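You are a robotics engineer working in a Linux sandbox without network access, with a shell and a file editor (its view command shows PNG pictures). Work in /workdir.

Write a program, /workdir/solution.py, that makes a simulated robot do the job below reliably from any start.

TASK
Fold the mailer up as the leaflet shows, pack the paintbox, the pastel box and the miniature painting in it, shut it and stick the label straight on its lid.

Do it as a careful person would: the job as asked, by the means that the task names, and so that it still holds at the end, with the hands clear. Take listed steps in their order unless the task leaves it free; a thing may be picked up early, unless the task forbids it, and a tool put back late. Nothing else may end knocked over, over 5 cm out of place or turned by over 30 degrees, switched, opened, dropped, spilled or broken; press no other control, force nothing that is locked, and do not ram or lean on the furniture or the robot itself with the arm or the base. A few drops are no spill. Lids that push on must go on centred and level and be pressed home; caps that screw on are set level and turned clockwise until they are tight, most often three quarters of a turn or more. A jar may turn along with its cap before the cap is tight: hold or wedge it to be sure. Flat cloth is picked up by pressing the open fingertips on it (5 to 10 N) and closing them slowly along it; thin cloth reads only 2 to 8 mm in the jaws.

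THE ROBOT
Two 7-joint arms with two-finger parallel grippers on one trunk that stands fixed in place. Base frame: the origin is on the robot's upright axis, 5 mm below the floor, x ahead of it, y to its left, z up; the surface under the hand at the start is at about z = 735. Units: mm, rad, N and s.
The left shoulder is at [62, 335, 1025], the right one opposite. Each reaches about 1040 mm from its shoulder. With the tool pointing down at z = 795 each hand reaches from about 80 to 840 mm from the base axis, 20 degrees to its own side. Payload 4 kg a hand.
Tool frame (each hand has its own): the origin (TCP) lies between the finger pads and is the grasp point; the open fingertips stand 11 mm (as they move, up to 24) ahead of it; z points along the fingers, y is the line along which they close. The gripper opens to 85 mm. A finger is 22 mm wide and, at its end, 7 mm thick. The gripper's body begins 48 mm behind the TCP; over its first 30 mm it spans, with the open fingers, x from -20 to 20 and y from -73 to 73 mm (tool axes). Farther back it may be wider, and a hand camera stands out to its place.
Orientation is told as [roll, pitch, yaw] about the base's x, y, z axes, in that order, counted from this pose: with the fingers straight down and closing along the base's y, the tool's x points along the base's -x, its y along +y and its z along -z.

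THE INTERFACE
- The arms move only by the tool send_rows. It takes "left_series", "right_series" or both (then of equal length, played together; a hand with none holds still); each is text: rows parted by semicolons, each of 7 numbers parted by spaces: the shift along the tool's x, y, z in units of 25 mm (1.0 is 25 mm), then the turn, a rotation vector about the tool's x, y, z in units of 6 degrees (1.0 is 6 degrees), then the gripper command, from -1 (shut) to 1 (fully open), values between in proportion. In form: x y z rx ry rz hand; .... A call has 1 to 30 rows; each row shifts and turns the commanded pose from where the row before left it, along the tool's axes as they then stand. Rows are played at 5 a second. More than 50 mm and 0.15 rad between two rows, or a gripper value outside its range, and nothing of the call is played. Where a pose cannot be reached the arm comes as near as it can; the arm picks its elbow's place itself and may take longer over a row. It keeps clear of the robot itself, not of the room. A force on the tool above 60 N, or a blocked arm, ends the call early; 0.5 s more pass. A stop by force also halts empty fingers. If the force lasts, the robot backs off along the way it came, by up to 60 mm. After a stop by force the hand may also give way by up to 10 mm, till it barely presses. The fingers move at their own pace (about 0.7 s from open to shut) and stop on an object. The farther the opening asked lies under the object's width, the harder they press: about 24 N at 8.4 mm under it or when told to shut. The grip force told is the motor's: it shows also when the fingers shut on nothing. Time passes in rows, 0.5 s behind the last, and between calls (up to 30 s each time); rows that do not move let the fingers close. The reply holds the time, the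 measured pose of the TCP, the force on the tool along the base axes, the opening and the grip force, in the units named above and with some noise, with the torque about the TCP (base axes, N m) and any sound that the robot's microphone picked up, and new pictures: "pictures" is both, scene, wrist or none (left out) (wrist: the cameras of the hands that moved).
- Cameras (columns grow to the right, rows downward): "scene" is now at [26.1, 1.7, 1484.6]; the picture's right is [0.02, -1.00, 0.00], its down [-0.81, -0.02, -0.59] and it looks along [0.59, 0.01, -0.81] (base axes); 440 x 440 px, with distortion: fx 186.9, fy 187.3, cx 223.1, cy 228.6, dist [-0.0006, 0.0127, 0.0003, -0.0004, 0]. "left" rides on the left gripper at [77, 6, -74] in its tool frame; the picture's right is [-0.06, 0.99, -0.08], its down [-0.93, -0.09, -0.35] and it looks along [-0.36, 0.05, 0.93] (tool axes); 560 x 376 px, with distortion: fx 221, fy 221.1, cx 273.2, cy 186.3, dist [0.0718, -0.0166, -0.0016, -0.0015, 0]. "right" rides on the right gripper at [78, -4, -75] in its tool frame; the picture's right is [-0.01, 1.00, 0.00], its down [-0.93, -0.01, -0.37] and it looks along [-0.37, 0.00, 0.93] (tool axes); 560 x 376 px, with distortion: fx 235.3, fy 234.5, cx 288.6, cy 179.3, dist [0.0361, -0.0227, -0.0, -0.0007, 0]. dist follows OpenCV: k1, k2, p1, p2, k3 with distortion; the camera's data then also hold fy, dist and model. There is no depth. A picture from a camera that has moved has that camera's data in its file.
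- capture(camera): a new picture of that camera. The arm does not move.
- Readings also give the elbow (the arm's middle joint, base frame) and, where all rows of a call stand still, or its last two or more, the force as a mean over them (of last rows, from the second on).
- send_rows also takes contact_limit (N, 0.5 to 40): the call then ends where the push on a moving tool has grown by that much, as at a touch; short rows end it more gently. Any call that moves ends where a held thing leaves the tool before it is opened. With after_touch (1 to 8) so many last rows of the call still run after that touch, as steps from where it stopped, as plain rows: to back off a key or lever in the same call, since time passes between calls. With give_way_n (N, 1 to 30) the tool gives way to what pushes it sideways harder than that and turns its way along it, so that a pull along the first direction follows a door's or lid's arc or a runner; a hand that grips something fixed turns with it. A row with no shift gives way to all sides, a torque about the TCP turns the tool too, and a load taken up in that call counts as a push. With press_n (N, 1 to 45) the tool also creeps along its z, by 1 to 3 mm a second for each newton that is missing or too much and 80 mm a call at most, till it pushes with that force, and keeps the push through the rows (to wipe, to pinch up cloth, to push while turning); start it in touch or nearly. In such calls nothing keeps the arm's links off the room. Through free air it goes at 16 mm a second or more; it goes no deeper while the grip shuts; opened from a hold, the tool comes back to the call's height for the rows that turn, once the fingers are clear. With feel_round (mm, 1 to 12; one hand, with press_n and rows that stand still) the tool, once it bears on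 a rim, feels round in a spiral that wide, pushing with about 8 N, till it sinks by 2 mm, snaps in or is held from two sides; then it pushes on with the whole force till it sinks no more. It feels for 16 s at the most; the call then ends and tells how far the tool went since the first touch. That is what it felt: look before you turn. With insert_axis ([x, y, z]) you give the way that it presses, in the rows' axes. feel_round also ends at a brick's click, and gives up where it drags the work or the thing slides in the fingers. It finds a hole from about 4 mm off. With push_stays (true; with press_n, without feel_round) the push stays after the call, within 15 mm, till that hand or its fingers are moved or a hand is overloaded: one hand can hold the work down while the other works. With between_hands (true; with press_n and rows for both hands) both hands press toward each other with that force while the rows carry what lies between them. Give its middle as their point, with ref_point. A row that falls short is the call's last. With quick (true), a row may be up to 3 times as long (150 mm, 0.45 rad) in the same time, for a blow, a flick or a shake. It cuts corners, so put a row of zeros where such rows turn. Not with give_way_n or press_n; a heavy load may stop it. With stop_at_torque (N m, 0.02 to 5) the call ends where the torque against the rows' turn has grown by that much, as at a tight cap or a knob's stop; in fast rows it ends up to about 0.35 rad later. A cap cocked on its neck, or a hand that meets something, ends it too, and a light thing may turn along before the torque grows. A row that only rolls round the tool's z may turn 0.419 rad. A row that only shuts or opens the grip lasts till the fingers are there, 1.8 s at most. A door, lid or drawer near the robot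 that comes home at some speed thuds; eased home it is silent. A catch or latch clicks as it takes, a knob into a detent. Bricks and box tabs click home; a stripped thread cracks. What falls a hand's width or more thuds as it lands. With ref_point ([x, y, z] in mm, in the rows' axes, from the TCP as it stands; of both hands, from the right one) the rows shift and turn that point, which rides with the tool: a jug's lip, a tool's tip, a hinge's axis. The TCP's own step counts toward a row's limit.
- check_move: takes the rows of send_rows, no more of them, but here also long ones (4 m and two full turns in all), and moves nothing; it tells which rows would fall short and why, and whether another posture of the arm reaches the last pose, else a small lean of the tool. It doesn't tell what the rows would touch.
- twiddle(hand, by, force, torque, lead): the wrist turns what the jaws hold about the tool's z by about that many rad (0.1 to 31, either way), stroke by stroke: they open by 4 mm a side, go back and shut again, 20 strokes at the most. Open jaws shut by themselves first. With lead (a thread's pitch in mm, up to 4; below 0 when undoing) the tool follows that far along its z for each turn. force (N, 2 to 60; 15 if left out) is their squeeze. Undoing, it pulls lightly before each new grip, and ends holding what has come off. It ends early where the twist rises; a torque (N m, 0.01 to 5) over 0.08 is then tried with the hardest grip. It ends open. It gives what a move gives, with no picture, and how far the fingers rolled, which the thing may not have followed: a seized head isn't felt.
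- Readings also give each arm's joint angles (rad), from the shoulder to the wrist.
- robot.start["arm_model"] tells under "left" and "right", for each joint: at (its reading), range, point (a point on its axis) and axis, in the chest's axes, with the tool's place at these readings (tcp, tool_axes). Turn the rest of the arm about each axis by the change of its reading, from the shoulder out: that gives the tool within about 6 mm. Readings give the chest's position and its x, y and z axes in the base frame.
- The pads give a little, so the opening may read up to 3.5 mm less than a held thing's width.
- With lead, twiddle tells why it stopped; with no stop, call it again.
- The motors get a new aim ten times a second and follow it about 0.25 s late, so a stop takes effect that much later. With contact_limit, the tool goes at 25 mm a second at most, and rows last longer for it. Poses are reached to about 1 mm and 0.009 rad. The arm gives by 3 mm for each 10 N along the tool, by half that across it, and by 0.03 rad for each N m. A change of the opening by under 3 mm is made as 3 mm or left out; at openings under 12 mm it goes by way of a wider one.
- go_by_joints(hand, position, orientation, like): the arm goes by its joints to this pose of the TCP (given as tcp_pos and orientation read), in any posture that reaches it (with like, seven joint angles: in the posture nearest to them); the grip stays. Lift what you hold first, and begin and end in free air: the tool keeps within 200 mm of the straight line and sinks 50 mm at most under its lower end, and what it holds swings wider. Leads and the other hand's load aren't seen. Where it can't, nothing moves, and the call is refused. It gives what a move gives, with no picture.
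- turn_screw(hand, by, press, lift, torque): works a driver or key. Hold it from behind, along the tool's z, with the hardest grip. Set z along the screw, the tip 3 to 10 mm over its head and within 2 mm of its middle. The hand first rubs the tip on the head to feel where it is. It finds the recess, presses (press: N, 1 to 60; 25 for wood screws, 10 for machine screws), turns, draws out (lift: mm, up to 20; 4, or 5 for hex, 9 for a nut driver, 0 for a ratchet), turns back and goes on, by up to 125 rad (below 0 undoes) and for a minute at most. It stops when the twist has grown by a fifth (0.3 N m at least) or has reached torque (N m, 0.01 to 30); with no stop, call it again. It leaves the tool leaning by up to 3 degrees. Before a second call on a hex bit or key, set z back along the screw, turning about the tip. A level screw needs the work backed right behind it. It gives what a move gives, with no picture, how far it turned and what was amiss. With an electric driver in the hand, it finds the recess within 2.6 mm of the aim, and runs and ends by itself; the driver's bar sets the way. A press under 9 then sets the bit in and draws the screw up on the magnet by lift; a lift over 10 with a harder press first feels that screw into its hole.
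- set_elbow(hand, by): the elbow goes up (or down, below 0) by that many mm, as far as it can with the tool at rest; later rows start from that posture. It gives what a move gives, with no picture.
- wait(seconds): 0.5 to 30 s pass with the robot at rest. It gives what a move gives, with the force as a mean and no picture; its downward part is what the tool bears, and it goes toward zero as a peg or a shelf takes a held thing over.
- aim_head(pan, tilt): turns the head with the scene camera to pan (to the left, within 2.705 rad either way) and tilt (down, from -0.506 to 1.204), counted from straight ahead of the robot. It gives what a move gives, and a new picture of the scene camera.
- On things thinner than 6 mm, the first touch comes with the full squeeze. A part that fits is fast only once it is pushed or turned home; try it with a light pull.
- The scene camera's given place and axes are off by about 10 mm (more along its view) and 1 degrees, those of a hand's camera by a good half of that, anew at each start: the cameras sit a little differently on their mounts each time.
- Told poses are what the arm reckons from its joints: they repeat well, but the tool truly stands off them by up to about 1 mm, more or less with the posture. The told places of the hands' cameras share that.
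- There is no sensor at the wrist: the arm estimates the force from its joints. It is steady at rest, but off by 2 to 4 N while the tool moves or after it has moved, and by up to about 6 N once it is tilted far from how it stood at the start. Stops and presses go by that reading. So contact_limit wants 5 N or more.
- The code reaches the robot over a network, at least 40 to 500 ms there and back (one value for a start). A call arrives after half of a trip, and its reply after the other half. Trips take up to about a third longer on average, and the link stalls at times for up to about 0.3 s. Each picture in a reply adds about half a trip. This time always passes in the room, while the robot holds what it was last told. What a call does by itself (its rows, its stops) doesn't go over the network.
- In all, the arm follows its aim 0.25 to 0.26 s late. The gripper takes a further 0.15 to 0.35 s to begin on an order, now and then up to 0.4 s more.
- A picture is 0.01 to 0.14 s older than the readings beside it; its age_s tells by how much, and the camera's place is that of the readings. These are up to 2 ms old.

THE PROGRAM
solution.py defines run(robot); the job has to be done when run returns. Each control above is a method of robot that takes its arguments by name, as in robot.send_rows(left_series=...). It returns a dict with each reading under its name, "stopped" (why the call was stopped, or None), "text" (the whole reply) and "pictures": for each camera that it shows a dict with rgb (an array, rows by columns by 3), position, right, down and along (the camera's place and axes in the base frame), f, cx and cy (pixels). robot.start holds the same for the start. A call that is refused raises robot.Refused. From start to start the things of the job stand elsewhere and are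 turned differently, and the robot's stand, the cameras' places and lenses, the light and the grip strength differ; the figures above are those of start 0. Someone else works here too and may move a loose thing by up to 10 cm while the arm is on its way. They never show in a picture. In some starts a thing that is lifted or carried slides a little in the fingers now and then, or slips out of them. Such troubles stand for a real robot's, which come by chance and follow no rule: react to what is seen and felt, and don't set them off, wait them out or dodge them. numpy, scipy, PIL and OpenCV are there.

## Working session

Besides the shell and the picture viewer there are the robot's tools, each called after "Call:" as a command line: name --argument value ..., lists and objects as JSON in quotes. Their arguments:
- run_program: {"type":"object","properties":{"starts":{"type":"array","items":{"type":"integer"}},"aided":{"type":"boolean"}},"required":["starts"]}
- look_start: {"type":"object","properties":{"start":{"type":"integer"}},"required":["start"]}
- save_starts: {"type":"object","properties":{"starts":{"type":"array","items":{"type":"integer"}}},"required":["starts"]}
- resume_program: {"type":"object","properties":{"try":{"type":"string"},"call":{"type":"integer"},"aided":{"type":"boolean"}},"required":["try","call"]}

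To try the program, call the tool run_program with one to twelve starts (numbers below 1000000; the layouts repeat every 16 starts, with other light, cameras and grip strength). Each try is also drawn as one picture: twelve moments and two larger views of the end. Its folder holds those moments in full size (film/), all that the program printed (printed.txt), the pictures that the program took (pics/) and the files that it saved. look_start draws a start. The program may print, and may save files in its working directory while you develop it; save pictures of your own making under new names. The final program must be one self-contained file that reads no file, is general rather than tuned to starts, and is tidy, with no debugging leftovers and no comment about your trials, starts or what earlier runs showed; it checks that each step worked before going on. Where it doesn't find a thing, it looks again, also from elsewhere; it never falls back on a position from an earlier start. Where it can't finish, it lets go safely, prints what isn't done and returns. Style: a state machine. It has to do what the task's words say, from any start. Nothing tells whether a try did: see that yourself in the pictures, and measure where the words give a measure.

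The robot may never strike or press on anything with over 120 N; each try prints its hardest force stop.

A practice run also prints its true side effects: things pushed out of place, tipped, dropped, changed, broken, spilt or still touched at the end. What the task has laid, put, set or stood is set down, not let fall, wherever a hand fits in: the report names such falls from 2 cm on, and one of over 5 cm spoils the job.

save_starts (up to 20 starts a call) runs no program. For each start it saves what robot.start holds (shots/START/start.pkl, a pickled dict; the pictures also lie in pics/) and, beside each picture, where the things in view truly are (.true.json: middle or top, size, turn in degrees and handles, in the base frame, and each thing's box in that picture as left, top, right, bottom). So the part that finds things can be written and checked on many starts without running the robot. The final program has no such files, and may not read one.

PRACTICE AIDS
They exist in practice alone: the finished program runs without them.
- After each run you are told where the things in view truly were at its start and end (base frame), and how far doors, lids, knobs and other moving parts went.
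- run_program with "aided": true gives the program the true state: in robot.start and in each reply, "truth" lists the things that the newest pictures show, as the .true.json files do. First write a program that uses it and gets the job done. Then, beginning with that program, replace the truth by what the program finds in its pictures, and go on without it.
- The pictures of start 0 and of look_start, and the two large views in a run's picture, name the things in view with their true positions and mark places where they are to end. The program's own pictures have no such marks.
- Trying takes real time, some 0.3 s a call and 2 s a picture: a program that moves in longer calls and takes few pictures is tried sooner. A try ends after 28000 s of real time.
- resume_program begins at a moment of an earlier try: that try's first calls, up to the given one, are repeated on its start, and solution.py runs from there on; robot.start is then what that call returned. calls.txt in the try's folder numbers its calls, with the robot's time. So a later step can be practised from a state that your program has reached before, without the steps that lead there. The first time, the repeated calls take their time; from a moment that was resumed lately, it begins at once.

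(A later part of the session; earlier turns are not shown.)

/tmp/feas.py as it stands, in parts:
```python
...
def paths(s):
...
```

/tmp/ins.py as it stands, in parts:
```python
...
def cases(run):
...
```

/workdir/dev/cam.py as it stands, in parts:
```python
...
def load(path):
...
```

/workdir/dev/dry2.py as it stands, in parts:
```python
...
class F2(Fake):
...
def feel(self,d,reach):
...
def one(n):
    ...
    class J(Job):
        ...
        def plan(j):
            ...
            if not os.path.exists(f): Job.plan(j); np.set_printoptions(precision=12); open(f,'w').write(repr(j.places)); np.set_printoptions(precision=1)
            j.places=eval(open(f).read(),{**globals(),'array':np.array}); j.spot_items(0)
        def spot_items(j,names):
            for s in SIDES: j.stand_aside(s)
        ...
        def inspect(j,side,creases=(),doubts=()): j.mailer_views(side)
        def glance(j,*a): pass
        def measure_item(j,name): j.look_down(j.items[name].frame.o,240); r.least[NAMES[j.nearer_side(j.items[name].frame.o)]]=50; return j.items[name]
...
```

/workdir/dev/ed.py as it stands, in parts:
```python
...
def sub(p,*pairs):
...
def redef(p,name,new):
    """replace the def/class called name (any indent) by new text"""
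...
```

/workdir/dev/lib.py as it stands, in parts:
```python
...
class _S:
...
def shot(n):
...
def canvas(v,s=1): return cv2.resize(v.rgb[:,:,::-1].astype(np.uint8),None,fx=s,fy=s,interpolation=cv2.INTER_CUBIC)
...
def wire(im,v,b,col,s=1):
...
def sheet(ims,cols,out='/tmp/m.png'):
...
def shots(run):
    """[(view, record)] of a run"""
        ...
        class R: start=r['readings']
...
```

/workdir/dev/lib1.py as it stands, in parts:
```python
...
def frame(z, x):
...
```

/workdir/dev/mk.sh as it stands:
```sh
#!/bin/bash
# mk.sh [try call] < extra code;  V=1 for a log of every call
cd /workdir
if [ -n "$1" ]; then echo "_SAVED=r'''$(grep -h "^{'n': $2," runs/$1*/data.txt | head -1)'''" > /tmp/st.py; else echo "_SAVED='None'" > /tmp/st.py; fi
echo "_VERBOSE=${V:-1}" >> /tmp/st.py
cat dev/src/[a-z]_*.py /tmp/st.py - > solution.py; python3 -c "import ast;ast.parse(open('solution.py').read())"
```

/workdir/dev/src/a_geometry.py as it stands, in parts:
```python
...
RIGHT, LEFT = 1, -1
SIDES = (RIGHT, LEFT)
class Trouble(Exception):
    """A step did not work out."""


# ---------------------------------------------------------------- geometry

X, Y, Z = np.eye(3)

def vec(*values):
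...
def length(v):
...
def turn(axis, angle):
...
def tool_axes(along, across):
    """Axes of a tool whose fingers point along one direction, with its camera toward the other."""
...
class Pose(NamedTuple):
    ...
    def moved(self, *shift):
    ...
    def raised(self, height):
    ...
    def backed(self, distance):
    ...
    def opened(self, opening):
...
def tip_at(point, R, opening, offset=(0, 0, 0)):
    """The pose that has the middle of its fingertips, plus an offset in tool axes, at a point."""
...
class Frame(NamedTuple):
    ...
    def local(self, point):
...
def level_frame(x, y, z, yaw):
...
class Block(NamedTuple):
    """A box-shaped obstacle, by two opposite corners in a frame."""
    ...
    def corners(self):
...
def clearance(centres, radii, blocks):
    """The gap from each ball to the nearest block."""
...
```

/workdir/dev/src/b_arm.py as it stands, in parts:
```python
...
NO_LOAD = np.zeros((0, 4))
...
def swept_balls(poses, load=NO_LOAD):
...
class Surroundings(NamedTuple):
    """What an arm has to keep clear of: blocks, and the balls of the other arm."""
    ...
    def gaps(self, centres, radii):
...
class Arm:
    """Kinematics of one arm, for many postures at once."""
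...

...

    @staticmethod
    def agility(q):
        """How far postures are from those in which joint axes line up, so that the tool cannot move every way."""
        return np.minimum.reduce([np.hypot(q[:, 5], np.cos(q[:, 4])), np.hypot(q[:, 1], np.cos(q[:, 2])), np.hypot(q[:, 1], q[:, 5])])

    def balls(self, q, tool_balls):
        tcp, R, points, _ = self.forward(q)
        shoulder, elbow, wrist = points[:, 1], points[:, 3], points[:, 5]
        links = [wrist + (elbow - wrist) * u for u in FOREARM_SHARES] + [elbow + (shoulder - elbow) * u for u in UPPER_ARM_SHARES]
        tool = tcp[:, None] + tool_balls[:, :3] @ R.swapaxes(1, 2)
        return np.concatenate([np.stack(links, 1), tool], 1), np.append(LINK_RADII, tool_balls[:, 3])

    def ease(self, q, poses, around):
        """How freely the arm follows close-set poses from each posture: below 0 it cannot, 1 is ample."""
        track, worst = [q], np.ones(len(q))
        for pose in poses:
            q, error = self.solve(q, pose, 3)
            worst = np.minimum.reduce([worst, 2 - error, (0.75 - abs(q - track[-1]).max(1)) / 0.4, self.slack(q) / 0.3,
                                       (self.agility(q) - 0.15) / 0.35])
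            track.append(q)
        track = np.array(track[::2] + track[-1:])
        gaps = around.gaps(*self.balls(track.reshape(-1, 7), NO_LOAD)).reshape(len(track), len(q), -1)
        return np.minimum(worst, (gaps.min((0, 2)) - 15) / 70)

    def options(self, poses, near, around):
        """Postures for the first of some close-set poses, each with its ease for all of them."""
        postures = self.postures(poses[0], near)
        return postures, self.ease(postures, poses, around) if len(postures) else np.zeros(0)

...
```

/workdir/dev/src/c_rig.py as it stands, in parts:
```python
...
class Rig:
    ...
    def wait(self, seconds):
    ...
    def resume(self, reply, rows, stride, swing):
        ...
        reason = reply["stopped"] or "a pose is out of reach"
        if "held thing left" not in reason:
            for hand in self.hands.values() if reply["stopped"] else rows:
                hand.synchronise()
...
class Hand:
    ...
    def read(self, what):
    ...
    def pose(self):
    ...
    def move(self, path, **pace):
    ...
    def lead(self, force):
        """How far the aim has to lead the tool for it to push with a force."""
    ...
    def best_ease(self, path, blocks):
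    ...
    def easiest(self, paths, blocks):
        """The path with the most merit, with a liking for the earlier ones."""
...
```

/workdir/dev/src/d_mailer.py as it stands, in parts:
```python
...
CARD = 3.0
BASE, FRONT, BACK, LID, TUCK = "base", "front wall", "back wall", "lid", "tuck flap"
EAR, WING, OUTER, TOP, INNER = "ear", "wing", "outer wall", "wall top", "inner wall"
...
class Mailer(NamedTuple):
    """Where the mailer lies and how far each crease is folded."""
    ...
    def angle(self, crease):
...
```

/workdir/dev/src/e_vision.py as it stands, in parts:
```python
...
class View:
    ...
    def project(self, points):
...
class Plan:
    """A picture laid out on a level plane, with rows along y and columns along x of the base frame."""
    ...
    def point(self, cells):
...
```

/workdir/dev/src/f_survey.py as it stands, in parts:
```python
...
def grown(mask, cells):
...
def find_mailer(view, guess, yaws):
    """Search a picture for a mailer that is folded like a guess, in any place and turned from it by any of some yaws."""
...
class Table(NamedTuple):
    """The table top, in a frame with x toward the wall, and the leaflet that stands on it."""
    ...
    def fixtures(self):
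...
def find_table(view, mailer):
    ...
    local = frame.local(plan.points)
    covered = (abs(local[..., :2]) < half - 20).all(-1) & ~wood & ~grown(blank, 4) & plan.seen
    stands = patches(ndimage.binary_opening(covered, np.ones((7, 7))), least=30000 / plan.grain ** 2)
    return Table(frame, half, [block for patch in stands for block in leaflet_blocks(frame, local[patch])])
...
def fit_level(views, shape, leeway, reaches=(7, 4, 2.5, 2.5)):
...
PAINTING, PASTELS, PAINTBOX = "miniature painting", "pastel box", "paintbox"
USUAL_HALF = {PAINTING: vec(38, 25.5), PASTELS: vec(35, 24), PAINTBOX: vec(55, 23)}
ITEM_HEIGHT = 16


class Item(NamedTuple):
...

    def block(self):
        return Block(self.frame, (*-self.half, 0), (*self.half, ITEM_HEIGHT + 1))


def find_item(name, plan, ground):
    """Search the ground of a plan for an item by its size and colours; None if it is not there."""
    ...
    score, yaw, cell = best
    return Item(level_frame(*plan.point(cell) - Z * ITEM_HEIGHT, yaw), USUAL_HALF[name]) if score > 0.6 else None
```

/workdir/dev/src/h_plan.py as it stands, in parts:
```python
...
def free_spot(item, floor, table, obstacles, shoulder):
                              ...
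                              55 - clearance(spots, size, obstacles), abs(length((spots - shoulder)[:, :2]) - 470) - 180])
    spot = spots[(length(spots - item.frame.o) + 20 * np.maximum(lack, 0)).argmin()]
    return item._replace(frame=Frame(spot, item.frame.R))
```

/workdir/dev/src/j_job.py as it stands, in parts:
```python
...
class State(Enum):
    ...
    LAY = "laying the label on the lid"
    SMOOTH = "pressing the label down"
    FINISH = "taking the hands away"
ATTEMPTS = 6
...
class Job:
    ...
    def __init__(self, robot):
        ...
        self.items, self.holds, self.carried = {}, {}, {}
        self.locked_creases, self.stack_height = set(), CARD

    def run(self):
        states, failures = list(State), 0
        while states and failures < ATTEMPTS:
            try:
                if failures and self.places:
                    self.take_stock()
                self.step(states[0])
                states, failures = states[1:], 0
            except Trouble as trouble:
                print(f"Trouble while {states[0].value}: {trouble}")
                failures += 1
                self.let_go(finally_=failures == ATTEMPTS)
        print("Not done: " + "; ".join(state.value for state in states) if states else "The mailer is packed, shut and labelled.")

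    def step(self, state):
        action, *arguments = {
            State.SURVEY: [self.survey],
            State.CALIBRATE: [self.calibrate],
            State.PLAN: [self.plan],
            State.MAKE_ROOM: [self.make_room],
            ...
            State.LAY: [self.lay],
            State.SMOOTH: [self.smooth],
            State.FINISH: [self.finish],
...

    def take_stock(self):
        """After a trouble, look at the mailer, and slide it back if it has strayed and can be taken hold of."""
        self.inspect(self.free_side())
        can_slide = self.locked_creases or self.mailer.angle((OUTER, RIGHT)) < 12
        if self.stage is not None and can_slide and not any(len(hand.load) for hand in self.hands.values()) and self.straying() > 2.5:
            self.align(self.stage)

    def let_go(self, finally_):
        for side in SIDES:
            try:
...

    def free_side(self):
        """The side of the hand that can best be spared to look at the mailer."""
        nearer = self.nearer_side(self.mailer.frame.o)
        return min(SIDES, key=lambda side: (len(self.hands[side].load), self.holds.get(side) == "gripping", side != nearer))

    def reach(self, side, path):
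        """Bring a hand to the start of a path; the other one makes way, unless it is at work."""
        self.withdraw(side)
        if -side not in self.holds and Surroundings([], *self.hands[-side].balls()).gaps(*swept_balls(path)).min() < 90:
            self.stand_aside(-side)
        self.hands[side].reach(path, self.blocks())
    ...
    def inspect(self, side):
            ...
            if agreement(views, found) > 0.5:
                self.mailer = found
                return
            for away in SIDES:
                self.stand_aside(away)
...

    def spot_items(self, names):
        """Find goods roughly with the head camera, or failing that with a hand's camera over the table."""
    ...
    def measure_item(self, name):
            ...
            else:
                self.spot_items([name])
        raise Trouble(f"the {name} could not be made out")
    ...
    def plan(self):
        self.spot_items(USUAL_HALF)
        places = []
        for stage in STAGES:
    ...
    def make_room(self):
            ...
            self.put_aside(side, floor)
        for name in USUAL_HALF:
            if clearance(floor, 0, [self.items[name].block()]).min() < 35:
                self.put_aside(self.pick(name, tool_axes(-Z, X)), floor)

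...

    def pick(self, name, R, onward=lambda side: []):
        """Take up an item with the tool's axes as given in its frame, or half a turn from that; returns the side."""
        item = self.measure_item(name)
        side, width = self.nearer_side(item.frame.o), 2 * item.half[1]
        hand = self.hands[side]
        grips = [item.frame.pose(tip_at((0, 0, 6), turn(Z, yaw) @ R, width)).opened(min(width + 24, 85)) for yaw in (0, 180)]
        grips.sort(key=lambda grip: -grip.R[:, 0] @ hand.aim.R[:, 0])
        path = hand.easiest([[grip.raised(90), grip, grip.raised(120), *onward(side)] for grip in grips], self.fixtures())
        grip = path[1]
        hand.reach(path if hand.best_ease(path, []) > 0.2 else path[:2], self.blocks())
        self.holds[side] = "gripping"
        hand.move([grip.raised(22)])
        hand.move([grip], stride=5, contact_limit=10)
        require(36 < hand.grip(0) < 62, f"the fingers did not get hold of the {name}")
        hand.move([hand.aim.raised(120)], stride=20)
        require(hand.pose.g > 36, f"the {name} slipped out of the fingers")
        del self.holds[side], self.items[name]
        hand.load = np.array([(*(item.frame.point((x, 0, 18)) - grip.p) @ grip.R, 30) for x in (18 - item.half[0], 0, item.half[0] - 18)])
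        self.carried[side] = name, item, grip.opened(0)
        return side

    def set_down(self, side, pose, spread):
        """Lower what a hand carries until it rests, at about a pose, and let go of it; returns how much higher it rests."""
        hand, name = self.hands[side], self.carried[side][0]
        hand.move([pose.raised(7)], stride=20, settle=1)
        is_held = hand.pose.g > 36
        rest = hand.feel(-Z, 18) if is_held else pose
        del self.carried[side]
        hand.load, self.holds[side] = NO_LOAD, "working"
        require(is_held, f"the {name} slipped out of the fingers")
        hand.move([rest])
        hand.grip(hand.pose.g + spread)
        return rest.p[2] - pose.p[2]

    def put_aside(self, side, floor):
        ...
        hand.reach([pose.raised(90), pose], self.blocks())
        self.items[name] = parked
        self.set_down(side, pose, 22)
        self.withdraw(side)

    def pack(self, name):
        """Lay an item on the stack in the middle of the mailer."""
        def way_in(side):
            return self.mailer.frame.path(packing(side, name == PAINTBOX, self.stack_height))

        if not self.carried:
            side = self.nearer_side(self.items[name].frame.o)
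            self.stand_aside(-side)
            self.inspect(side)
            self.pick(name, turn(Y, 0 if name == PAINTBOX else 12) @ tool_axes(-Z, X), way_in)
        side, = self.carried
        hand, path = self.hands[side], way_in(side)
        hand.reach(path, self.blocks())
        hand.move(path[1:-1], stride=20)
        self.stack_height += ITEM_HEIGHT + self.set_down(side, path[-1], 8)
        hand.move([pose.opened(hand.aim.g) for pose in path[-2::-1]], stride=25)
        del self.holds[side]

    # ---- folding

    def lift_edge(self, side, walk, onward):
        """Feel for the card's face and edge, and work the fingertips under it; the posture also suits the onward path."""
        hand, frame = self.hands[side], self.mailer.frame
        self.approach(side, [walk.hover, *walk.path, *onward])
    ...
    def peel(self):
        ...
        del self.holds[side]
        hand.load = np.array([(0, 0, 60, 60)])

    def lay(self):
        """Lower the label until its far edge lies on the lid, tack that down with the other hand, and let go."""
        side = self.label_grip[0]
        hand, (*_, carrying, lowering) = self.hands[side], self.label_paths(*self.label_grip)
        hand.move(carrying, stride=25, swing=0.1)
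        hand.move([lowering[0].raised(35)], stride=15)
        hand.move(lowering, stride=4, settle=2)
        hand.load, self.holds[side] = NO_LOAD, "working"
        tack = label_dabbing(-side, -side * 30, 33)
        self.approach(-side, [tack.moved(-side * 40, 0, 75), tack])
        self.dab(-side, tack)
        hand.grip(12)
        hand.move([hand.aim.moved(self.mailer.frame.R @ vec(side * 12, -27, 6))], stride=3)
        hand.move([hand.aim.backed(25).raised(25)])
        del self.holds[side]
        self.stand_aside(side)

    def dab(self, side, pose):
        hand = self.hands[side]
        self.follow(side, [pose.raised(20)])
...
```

```bash
cd /workdir && cat > /tmp/e.py <<'E'
exec(open('dev/ed.py').read())
s=open('dev/src/j_job.py').read()
a=s.index('    def run(self):'); b=s.index('    def step(self')
s=s[:a]+'''    def run(self):
        states, failures = list(State), 0
        while states and failures < ATTEMPTS:
            try:
                if failures and self.places:
                    self.take_stock()
                self.step(states[0])
                states, failures = states[1:], 0
            except Trouble as trouble:
                print(f"Trouble while {states[0].value}: {trouble}")
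                failures += 1
                self.for_both_hands(self.let_go)
        if states:
            self.for_both_hands(self.give_up)
            print("Not done: " + "; ".join(state.value for state in states))
        else:
            print("The mailer is packed, shut and labelled.")

'''+s[b:]
open('dev/src/j_job.py','w').write(s)
redef('j_','take_stock','''
    def take_stock(self):
        """After a trouble, look at the mailer, and slide it back if it has strayed and can be taken hold of."""
        self.inspect(self.free_side())
        has_handle = self.locked_creases or self.mailer.angle((OUTER, RIGHT)) < 12
        is_packing = self.carried or self.stack_height > CARD
        if self.stage is not None and has_handle and not is_packing and self.straying() > 2.5:
            self.align(self.stage)
''')
redef('j_','let_go','''
    @staticmethod
    def for_both_hands(action):
        for side in SIDES:
            try:
                action(side)
            except Trouble as trouble:
                print(f"Trouble while letting go: {trouble}")

    def let_go(self, side):
        """Take a hand off its work, and note where a thing has fallen that it no longer carries."""
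        hand = self.hands[side]
        if side in self.carried and hand.pose.g < LEAST_ITEM_WIDTH:
            name, item, grip = self.carried.pop(side)
            self.items[name], hand.load = item.moved((hand.pose.p - grip.p) * (1, 1, 0)), NO_LOAD
        self.withdraw(side)

    def give_up(self, side):
        hand = self.hands[side]
        if side in self.carried:
            self.put_aside(side, self.floor_in_use())
        elif len(hand.load):
            way_in, peeling, carrying, _ = self.label_paths(*self.label_grip)
            hand.move([hand.aim.raised(carrying[0].p[2] - hand.aim.p[2]), carrying[0], *peeling[::-1], *way_in[::-1]], stride=15)
            hand.load = NO_LOAD
        self.stand_aside(side)
''')
sub('f_','''    def block(self):
''','''    def moved(self, shift):
        return Item(Frame(self.frame.o + shift, self.frame.R), self.half)

    def block(self):
''','ITEM_HEIGHT = 16\n','ITEM_HEIGHT, LEAST_ITEM_WIDTH = 16, 36\n')
sub('h_','''    spot = spots[(length(spots - item.frame.o) + 20 * np.maximum(lack, 0)).argmin()]
    return item._replace(frame=Frame(spot, item.frame.R))''','''    return item.moved(spots[(length(spots - item.frame.o) + 20 * np.maximum(lack, 0)).argmin()] - item.frame.o)''')
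sub('c_','''        if "held thing left" not in reason:
''','''        if "held thing left" not in reason or any(len(hand.load) for hand in rows):
''')
redef('j_','pick','''
    def pick(self, name, R, onward=lambda side: []):
        """Take up an item with the tool's axes as given in its frame, or half a turn from that; returns the side."""
        item = self.measure_item(name)
        side, width = self.nearer_side(item.frame.o), 2 * item.half[1]
        hand = self.hands[side]
        grips = [item.frame.pose(tip_at((0, 0, 6), turn(Z, yaw) @ R, width)).opened(min(width + 24, 85)) for yaw in (0, 180)]
        grips.sort(key=lambda grip: -grip.R[:, 0] @ hand.aim.R[:, 0])
        path = hand.easiest([[grip.raised(90), grip, grip.raised(120), *onward(side)] for grip in grips], self.fixtures())
        grip = path[1]
        hand.reach(path if hand.best_ease(path, []) > 0.2 else path[:2], self.blocks())
        self.holds[side] = "gripping"
        self.view(hand.name)
        hand.move([grip.raised(22)], settle=2)
        self.view(hand.name)
        hand.move([grip], stride=5, contact_limit=10)
        require(LEAST_ITEM_WIDTH < hand.grip(0) < 62, f"the fingers did not get hold of the {name}")
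        self.view(hand.name)
        del self.holds[side], self.items[name]
        hand.load = np.array([(*(item.frame.point((x, 0, 18)) - grip.p) @ grip.R, 30) for x in vec(-1, 0, 1) * (item.half[0] - 18)])
        self.carried[side] = name, item, grip.opened(0)
        hand.move([hand.aim.raised(120)], stride=20)
        self.check_load(side)
        return side

    def check_load(self, side):
        require(self.hands[side].pose.g > LEAST_ITEM_WIDTH, f"the {self.carried[side][0]} slipped out of the fingers")
''')
redef('j_','set_down','''
    def set_down(self, side, pose, spread):
        """Lower what a hand carries until it rests, at about a pose, and let go of it; returns how much higher it rests."""
        hand = self.hands[side]
        hand.move([pose.raised(9)], stride=20, settle=1)
        self.check_load(side)
        rest = hand.feel(-Z, 45)
        del self.carried[side]
        hand.load, self.holds[side] = NO_LOAD, "working"
        hand.move([rest])
        hand.grip(hand.pose.g + spread)
        return rest.p[2] - pose.p[2]
''')
sub('j_','''        self.items[name] = parked
        self.set_down(side, pose, 22)
''','''        self.set_down(side, pose, 22)
        self.items[name] = parked
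''',
'''        if -side not in self.holds and Surroundings([], *self.hands[-side].balls()).gaps(*swept_balls(path)).min() < 90:
''','''        other = self.hands[-side]
        if -side not in self.holds and not len(other.load) and Surroundings([], *other.balls()).gaps(*swept_balls(path)).min() < 90:
''',
'''                self.mailer = found
                return
''','''                self.mailer = found
                return views
''',
'''    SMOOTH = "pressing''','''    TACK = "tacking the label down and letting go of it"
    SMOOTH = "pressing''','''            State.SMOOTH:''','''            State.TACK: [self.tack],
            State.SMOOTH:''')
redef('j_','spot_items','''
    def spot_item(self, name):
        """Find an item on the table roughly with the head camera, or failing that with a hand's camera."""
        for side in SIDES:
            self.stand_aside(side)
        item = self.search_item(name, self.view("scene"), self.table.frame.o, (460, 720), 4)
        for x, y in product((-180, 20), (400, 130, -130, -400)):
            spot = self.table.frame.point((x, y, 0))
            item = item or self.search_item(name, self.look_down(spot, 330), spot, (250, 250), 3)
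        if not item:
            raise Missing(f"the {name} is nowhere on the table")
        self.items[name] = item

    def lies_in_mailer(self, name, side):
        """Whether an item is to be seen on top of the stack."""
        view = self.inspect(side)[-1]
        plan = Plan(view, self.mailer.frame.point((0, 0, self.stack_height + ITEM_HEIGHT)), (180, 180), 2.5)
        is_inside = (abs(self.mailer.frame.local(plan.points)[..., :2]) < (86, 54)).all(-1)
        return find_item(name, plan, plan.seen & is_inside) is not None
''')
sub('j_','self.spot_items([name])','self.spot_item(name)','''        self.spot_items(USUAL_HALF)
''','''        for name in USUAL_HALF:
            self.spot_item(name)
''')
sub('a_','''    """A step did not work out."""
''','''    """A step did not work out."""


class Missing(Trouble):
    """A thing is not to be found."""
''')
redef('j_','pack','''
    def pack(self, name):
        """Lay an item on the stack in the middle of the mailer, unless it has slipped into it already."""
        def way_in(side):
            return self.mailer.frame.path(packing(side, name == PAINTBOX, self.stack_height))

        if name in self.items:
            try:
                self.withdraw(RIGHT)
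                self.pick(name, turn(Y, 0 if name == PAINTBOX else 12) @ tool_axes(-Z, X), way_in)
            except Missing:
                del self.items[name]
        for side in list(self.carried):
            hand, path = self.hands[side], way_in(side)
            self.stand_aside(-side)
            hand.reach(path, self.blocks())
            hand.move(path[1:-1], stride=20)
            self.stack_height += self.set_down(side, path[-1], 8)
            hand.move([pose.opened(hand.aim.g) for pose in path[-2::-1]], stride=25)
            del self.holds[side]
        require(self.lies_in_mailer(name, self.free_side()), f"the {name} is not to be seen in the mailer")
        self.stack_height += ITEM_HEIGHT
''')
redef('j_','free_side','''
    def free_side(self):
        """The side of the hand that can best be spared to look at the mailer."""
        return min(SIDES, key=lambda side: (len(self.hands[side].load), self.holds.get(side) == "gripping",
                                            length(self.mailer.frame.o - self.hands[side].arm.shoulder)))
''')
redef('j_','shut','''
    def lid_angle(self):
        return self.mailer.angle(BACK) + self.mailer.angle(LID) - 91

    def shut(self):
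        """Bring the lid down with its tuck flap held in, until the flap is behind the front wall, and press it home."""
        def clasping(lid, tuck=110, gap=0):
            return lid_clasping(side, {**TRAY, BACK: 91, LID: lid, TUCK: tuck}, gap)

        def pushing(lid, tilt=5, opening=80):
            return lid_pushing(side, {**TRAY, BACK: 91, LID: lid}, tilt, opening)

        side = self.places[CLOSING].side
        hand = self.hands[side]
        self.stand_aside(-side)
        self.inspect(side)
        lid = self.lid_angle()
        tucking = sweep(lambda tuck: clasping(lid, tuck, ramp(tuck, (52, 30), (100, 15))), self.mailer.angle(TUCK), 110)
        lowering = sweep(clasping, lid, 63, 4)
        pressing = [pushing(63, 25, 62), pushing(63, 15), *sweep(pushing, 65, 89, 5)] if lid < 62 else sweep(pushing, lid - 5, 89, 5)
        way = [*tucking, *lowering, *pressing] if lid < 62 else pressing
        self.approach(side, [way[0].moved(side * 30, 0, 60), *way])
        self.expect({BACK: 90, LID: 90, TUCK: 90})
        self.follow(side, [way[0].raised(25)], settle=1)
        if lid < 62:
            self.follow(side, tucking, stride=6, settle=1)
            self.follow(side, lowering[:1], stride=3, settle=2)
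            self.follow(side, lowering, settle=1)
        self.follow(side, pressing, stride=5, settle=1)
        hand.move([hand.aim.moved(hand.lead(-15 * Z))], stride=2, settle=2)
        self.rig.wait(10)
        hand.move([hand.aim.raised(40)], stride=5)
        self.inspect(side)
        require(self.lid_angle() > 85, "the lid is not down")
        self.locked_creases.update([TUCK, (WING, RIGHT), (WING, LEFT)])
''')
sub('j_','''        hand.load = np.array([(0, 0, 60, 60)])
''','''        hand.load = np.array([(0, 0, 60, 60)])
        hand.move(paths[2], stride=25, swing=0.1)
        self.view("scene")
        self.look(-side, self.mailer.frame.point((-side * 130, -40, 390)), self.mailer.frame.point((22, 0, 180)))
''')
redef('j_','lay','''
    def lay(self):
        """Lower the label until its far edge lies on the lid."""
        hand, (*_, (laying,)) = self.hands[self.label_grip[0]], self.label_paths(*self.label_grip)
        hand.move([laying.raised(35)], stride=15)
        hand.move([laying], stride=4, settle=2)

    def tack(self):
        side = self.label_grip[0]
        hand, tacking = self.hands[side], label_dabbing(-side, -side * 30, 33)
        self.approach(-side, [tacking.moved(-side * 40, 0, 75), tacking])
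        self.dab(-side, tacking)
        if len(hand.load):
            hand.load = NO_LOAD
            hand.grip(12)
            hand.move([hand.aim.moved(self.mailer.frame.R @ vec(side * 12, -27, 6))], stride=3)
            hand.move([hand.aim.backed(25).raised(25)])
        self.stand_aside(side)
''')
E
python3 /tmp/e.py
python3 - <<'E'
s=open('/workdir/dev/dry2.py').read()
s=s.replace('j.spot_items(0)','j.spot_item(0)').replace('def spot_items(j,names)','def spot_item(j,names)').replace("        def glance(j,*a): pass","        def lies_in_mailer(j,n,s): j.inspect(s); return True").replace('18:7','45:9')
open('/workdir/dev/dry2.py','w').write(s)
E
cat > /tmp/a.py <<'E'
exec(open('/tmp/ins.py').read())
for s in (42,45,49):
  for n,v,j,t in cases(f'057_start{s}'):
    if len(j['locked_creases'])==10 and abs(t.angle((WING,1)))+abs(t.angle((WING,-1)))<20:
        k=round((j['stack_height']-3)/16); o=[]
        for view in v:
          for name in USUAL_HALF:
            plan = Plan(view, t.frame.point((0, 0, j['stack_height'])), (180, 180), 2.5)
            ins = (abs(t.frame.local(plan.points)[..., :2]) < (86, 54)).all(-1)
            src=open('dev/src/f_survey.py').read(); g=dict(globals()); exec(src[src.index('def find_item'):].replace('    return Item(level','    return score\n    return Item(level'),g)
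            o.append(round(g['find_item'](name,plan,plan.seen&ins),2))
        print(s,n,k,o)
E
python3 /tmp/a.py
```

```text
42 626 0 [0.43, 0.5, 0.43, 0.34, 0.41, 0.34]
42 636 0 [0.45, 0.51, 0.46, 0.4, 0.49, 0.34]
42 648 0 [0.19, 0.21, 0.24, 0.2, 0.22, 0.19]
42 676 1 [1.24, 0.69, 0.35, 1.26, 0.67, 0.37]
42 697 1 [1.23, 0.69, 0.35, 1.25, 0.69, 0.35]
42 703 1 [1.24, 0.69, 0.35, 1.27, 0.67, 0.35]
42 732 2 [0.42, 0.84, 0.37, 0.59, 0.89, 0.31]
42 761 3 [0.32, 0.85, 0.8, 0.3, 0.86, 0.8]
45 666 0 [0.47, 0.55, 0.51, 0.46, 0.55, 0.48]
45 683 0 [0.47, 0.56, 0.46, 0.4, 0.46, 0.37]
45 696 0 [0.14, 0.16, 0.16, 0.17, 0.18, 0.17]
45 724 1 [1.25, 0.66, 0.32, 1.14, 0.72, 0.4]
45 756 2 [0.48, 0.97, 0.29, 0.62, 0.99, 0.3]
45 789 3 [0.31, 0.8, 0.74, 0.27, 0.73, 0.71]
49 868 0 [0.54, 0.63, 0.49, 0.46, 0.56, 0.46]
49 878 0 [0.57, 0.63, 0.49, 0.51, 0.6, 0.39]
49 891 0 [0.29, 0.32, 0.37, 0.13, 0.16, 0.16]
49 920 1 [1.13, 0.68, 0.29, 1.02, 0.67, 0.34]
49 952 2 [0.47, 0.98, 0.33, 0.46, 0.87, 0.32]
49 982 3 [0.27, 0.72, 0.86, 0.14, 0.65, 0.89]
```

```bash
cd /workdir && cat > /tmp/e.py <<'E'
exec(open('dev/ed.py').read())
sub('f_','def find_item(name, plan, ground):','def find_item(name, plan, ground, least_score=0.6):','if score > 0.6 else','if score > least_score else')
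sub('j_','plan.seen & is_inside) is not None','plan.seen & is_inside, 0.5) is not None',
'''        if name in self.items:
            try:
                self.withdraw(RIGHT)
''','''        for side in list(self.holds):
            self.inspect(side)
        if name in self.items:
            try:
''')
E
python3 /tmp/e.py; mkdir -p /tmp/oldplaces; mv /tmp/places*.txt /tmp/oldplaces/; timeout 560 python3 dev/dry2.py X 2 6 9 13 | cut -c1-250
```

```text
2 t1576 calls700 gbj143 slack0.00 shut:695>reach:163 gap(-13, fold_ears:599>approach:167) (8, pack:484>look:222, 8) (1, 60)
6 t1551 calls672 gbj142 slack0.09 tack:769 gap(27, roll_side:632) (-46, pack:487, 4) (-1, 75)
9 t1503 calls668 gbj153 slack0.13 align:385 gap(27, roll_side:632) (47, align:385>drag:414, 8) (1, 60)
13 t1521 calls678 gbj149 slack0.04 tack:769 gap(27, roll_side:632) (-13, make_room:365, 4) (-1, 75)
```

```bash
cd /workdir && (timeout 2000 python3 dev/dry2.py X 0 1 3 4 5 7 8 10 11 12 14 15 > /tmp/dry.txt 2>&1 &) ; cat > /tmp/a.py <<'E'
exec(open('/workdir/dev/lib.py').read())
L=pickle.load(open('/workdir/dev/layouts.pkl','rb')); ims=[]
for n in range(16):
    m,t,T=L[n]; z=m[0][2]; tb=Table(Frame(*t[0]),t[1],[Block(Frame(*a),b,c) for a,b,c in t[2]])
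    for k in USUAL_HALF:
        it=Item(level_frame(*T[k]['centre'][:2],z,T[k]['yaw']),np.array(T[k]['size'][:2])/2)
        g=clearance(it.block().corners(),0,tb.leaflet).min()
        if g<70: print(n,k,round(g),it.frame.o,round(it.frame.yaw),len(tb.leaflet))
    if n in (6,13):
        rig,V,_=shot(n); im=canvas(V['scene'],2)
        for b in tb.leaflet: wire(im,V['scene'],b,(0,0,255),2)
        ims.append(im[100:640])
sheet(ims,2)
E
python3 /tmp/a.py
```

```text
6 miniature painting -17 [631.  293.  720.5] -132 4
9 miniature painting 68 [696.   71.  730.5] 165 4
13 miniature painting 29 [665.  156.  727.5] -76 4
14 pastel box 62 [639.  267.  729.5] 90 4
15 miniature painting 41 [643.  422.  726.5] 37 4
```

View /tmp/m.png

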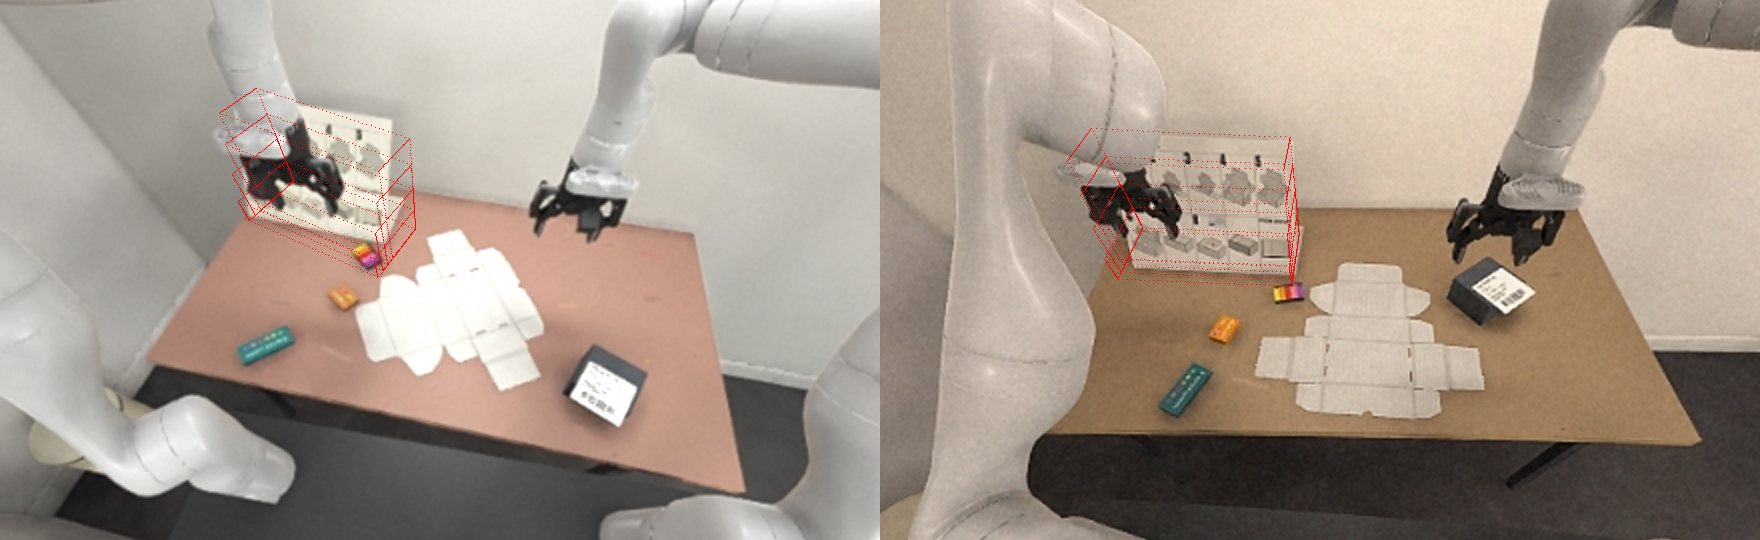

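```bash
cd /workdir && cat > /tmp/e.py <<'E'
exec(open('dev/ed.py').read())
sub('f_','''    covered = (abs(local[..., :2]) < half - 20).all(-1) & ~wood & ~grown(blank, 4) & plan.seen
''','''    is_pale = plan.rgb.min(-1) > 0.45 * plan.rgb.max(-1)
    covered = (abs(local[..., :2]) < half - 20).all(-1) & is_pale & ~wood & ~grown(blank, 4) & plan.seen
''')
E
python3 /tmp/e.py; cat > /tmp/a.py <<'E'
exec(open('/workdir/dev/lib.py').read())
ims=[]
for run in ['055_start%d'%k for k in range(16,28)]+['056_start38','057_start45','057_start47']:
    S=[(v,r) for v,r in shots(run) if r['camera']=='scene']; v,r=S[min(2,len(S)-1)]; j=r['job']
    tb=find_table(v,j['mailer']); im=canvas(v,2)
    for b in j['table'].leaflet[:1]: wire(im,v,b,(255,0,0),2)
    for b in tb.leaflet: wire(im,v,b,(0,0,255),2)
    c=(v.project(tb.leaflet[1].corners()).mean(0)*2).astype(int); ims.append(im[max(c[1]-130,0):c[1]+100,max(c[0]-150,0):c[0]+150])
sheet(ims,5)
E
python3 /tmp/a.py; grep -n "layouts.pkl" -r dev/*.py /tmp/*.py | cut -c1-120
```

```text
dev/dry2.py:7:L=pickle.load(open('/workdir/dev/layouts.pkl','rb'))
/tmp/feas3.py:12:L=pickle.load(open('dev/layouts.pkl','rb'))
/tmp/t5.py:3:L=pickle.load(open('dev/layouts.pkl','rb'))Traceback (most recent call last):
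  File "/tmp/a.py", line 5, in <module>
    tb=find_table(v,j['mailer']); im=canvas(v,2)
  File "/workdir/dev/src/f_survey.py", line 108, in find_table
    plan = Plan(view, vec(660, 0, mailer.frame.o[2]), (520, 1000), 4)
                                  ^^^^^^^^^^^^
AttributeError: 'NoneType' object has no attribute 'frame'
```

View /tmp/m.png

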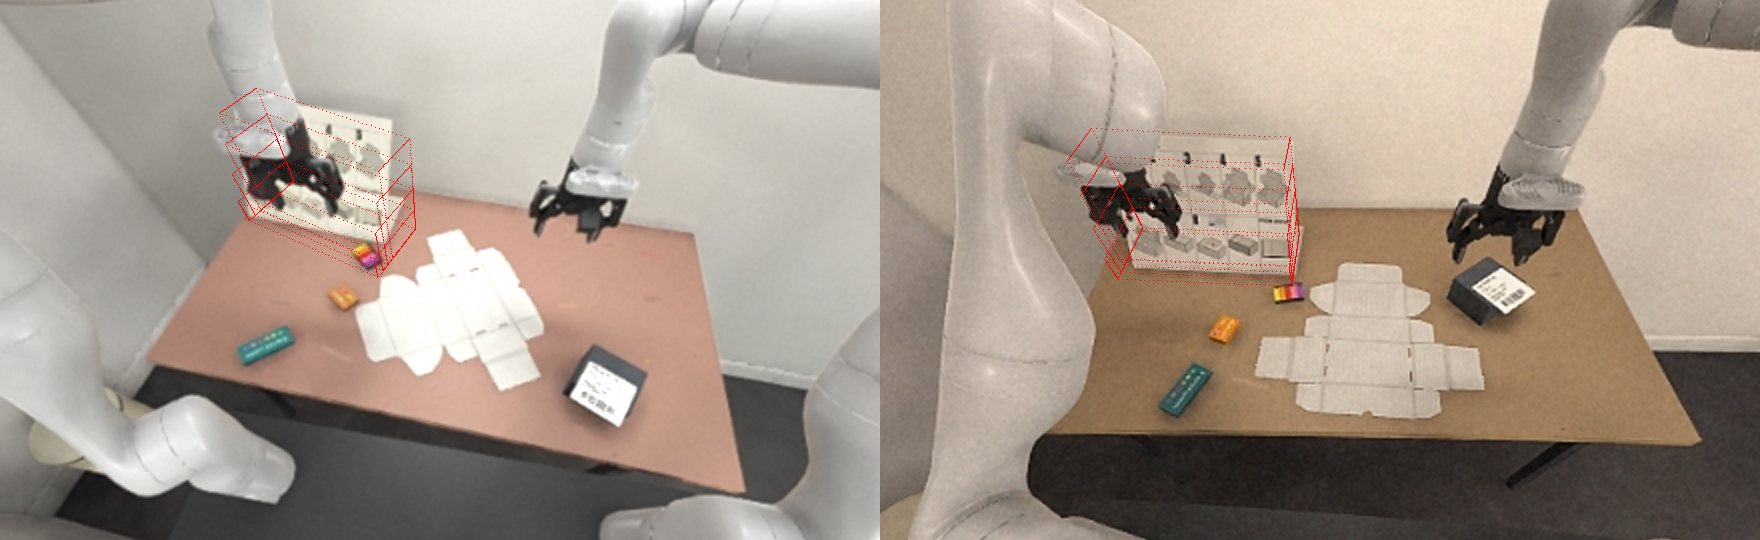

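```bash
cd /workdir && cat > /tmp/a.py <<'E'
exec(open('/workdir/dev/lib.py').read())
ims=[]
for run in ['055_start%d'%k for k in range(16,28)]+['056_start38','057_start45','057_start47']:
    v,r=[(v,r) for v,r in shots(run) if r['camera']=='scene'][0]
    m=fit_level([v],find_mailer(v, Mailer(level_frame(540, 0, 730, 0), {}), range(0, 360, 3)), (15, 15, 4), (3, 2.5))
    tb=find_table(v,m); im=canvas(v,2)
    for b in tb.leaflet: wire(im,v,b,(0,0,255),2)
    c=(v.project(tb.leaflet[1].corners()).mean(0)*2).astype(int); ims.append(im[max(c[1]-130,0):c[1]+100,max(c[0]-150,0):c[0]+150])
sheet(ims,5)
E
python3 /tmp/a.py
```

```text
(no output)
```

View /tmp/m.png

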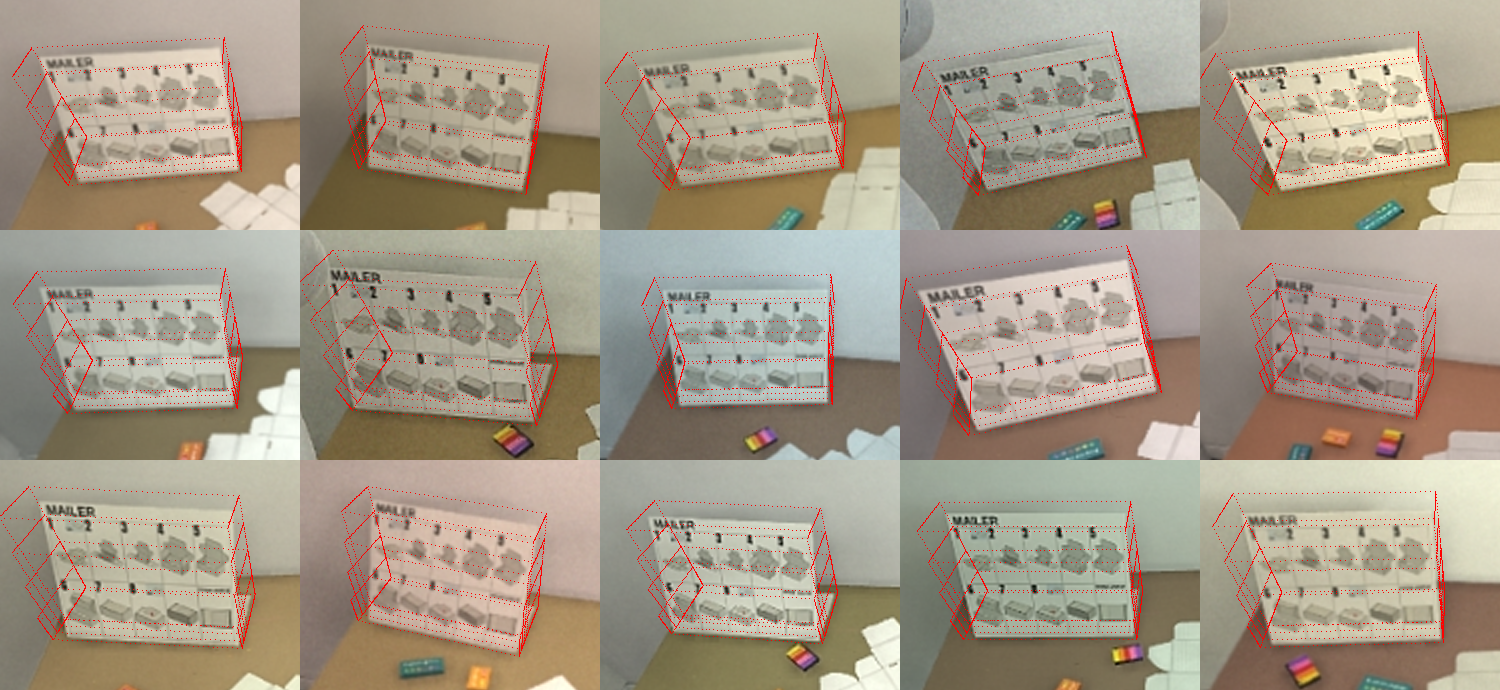

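```bash
cd /workdir && for i in $(seq 57); do pgrep -f dry2.py >/dev/null || break; sleep 10; done; cut -c1-220 /tmp/dry.txt
```

```text
0 t1538 calls670 gbj140 slack0.16 shut:695>reach:163 gap(27, roll_side:632) (5, lay:758, 9) (1, 75)
1 t1563 calls706 gbj148 slack0.10 align:385>drag:413 gap(27, roll_side:632) (29, align:385>drag:414, 8) (1, 75)
3 t1498 calls672 gbj129 slack0.20 make_room:365>look_down:281>reach:163 gap(27, roll_side:632) (9, align:385>drag:408, 8) (1, 60)
4 t1433 calls651 gbj136 slack0.04 make_room:365 gap(27, roll_side:632) (2, align:385>drag:408, 8) (1, 60)
5 t1467 calls637 gbj136 slack0.06 shut:695>reach:163 gap(27, roll_side:632) (20, align:385>drag:414, 8) (1, 75)
7 t1464 calls666 gbj137 slack0.11 align:385>drag:413 gap(27, roll_side:632) (40, fold_ears:599>follow:171, 4) (1, 60)
8 t1502 calls687 gbj130 slack0.15 crease_fr:572>look:227 gap(26, raise_fro:529) (17, align:385, 8) (1, 60)
10 t1476 calls657 gbj142 slack0.07 tack:769 gap(27, roll_side:632) (37, align:385>drag:414, 8) (1, 45)
11 t1545 calls698 gbj141 slack0.05 align:385>drag:413 gap(27, roll_side:632) (29, tack:768, 8) (1, 75)
12 t1554 calls699 gbj142 slack0.10 peel:743 gap(27, roll_side:632) (31, align:385>drag:414, 8) (1, 60)
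14 t1545 calls683 gbj148 slack0.15 align:385>drag:417 gap(27, roll_side:632) (3, lay:758, 9) (1, 75)
15 t1483 calls660 gbj145 slack0.07 peel:750 gap(27, roll_side:632) (33, fold_ears:599>follow:171, 4) (1, 60)
```

```bash
cd /workdir
dev/mk.sh </dev/null
```

```text
(no output)
```

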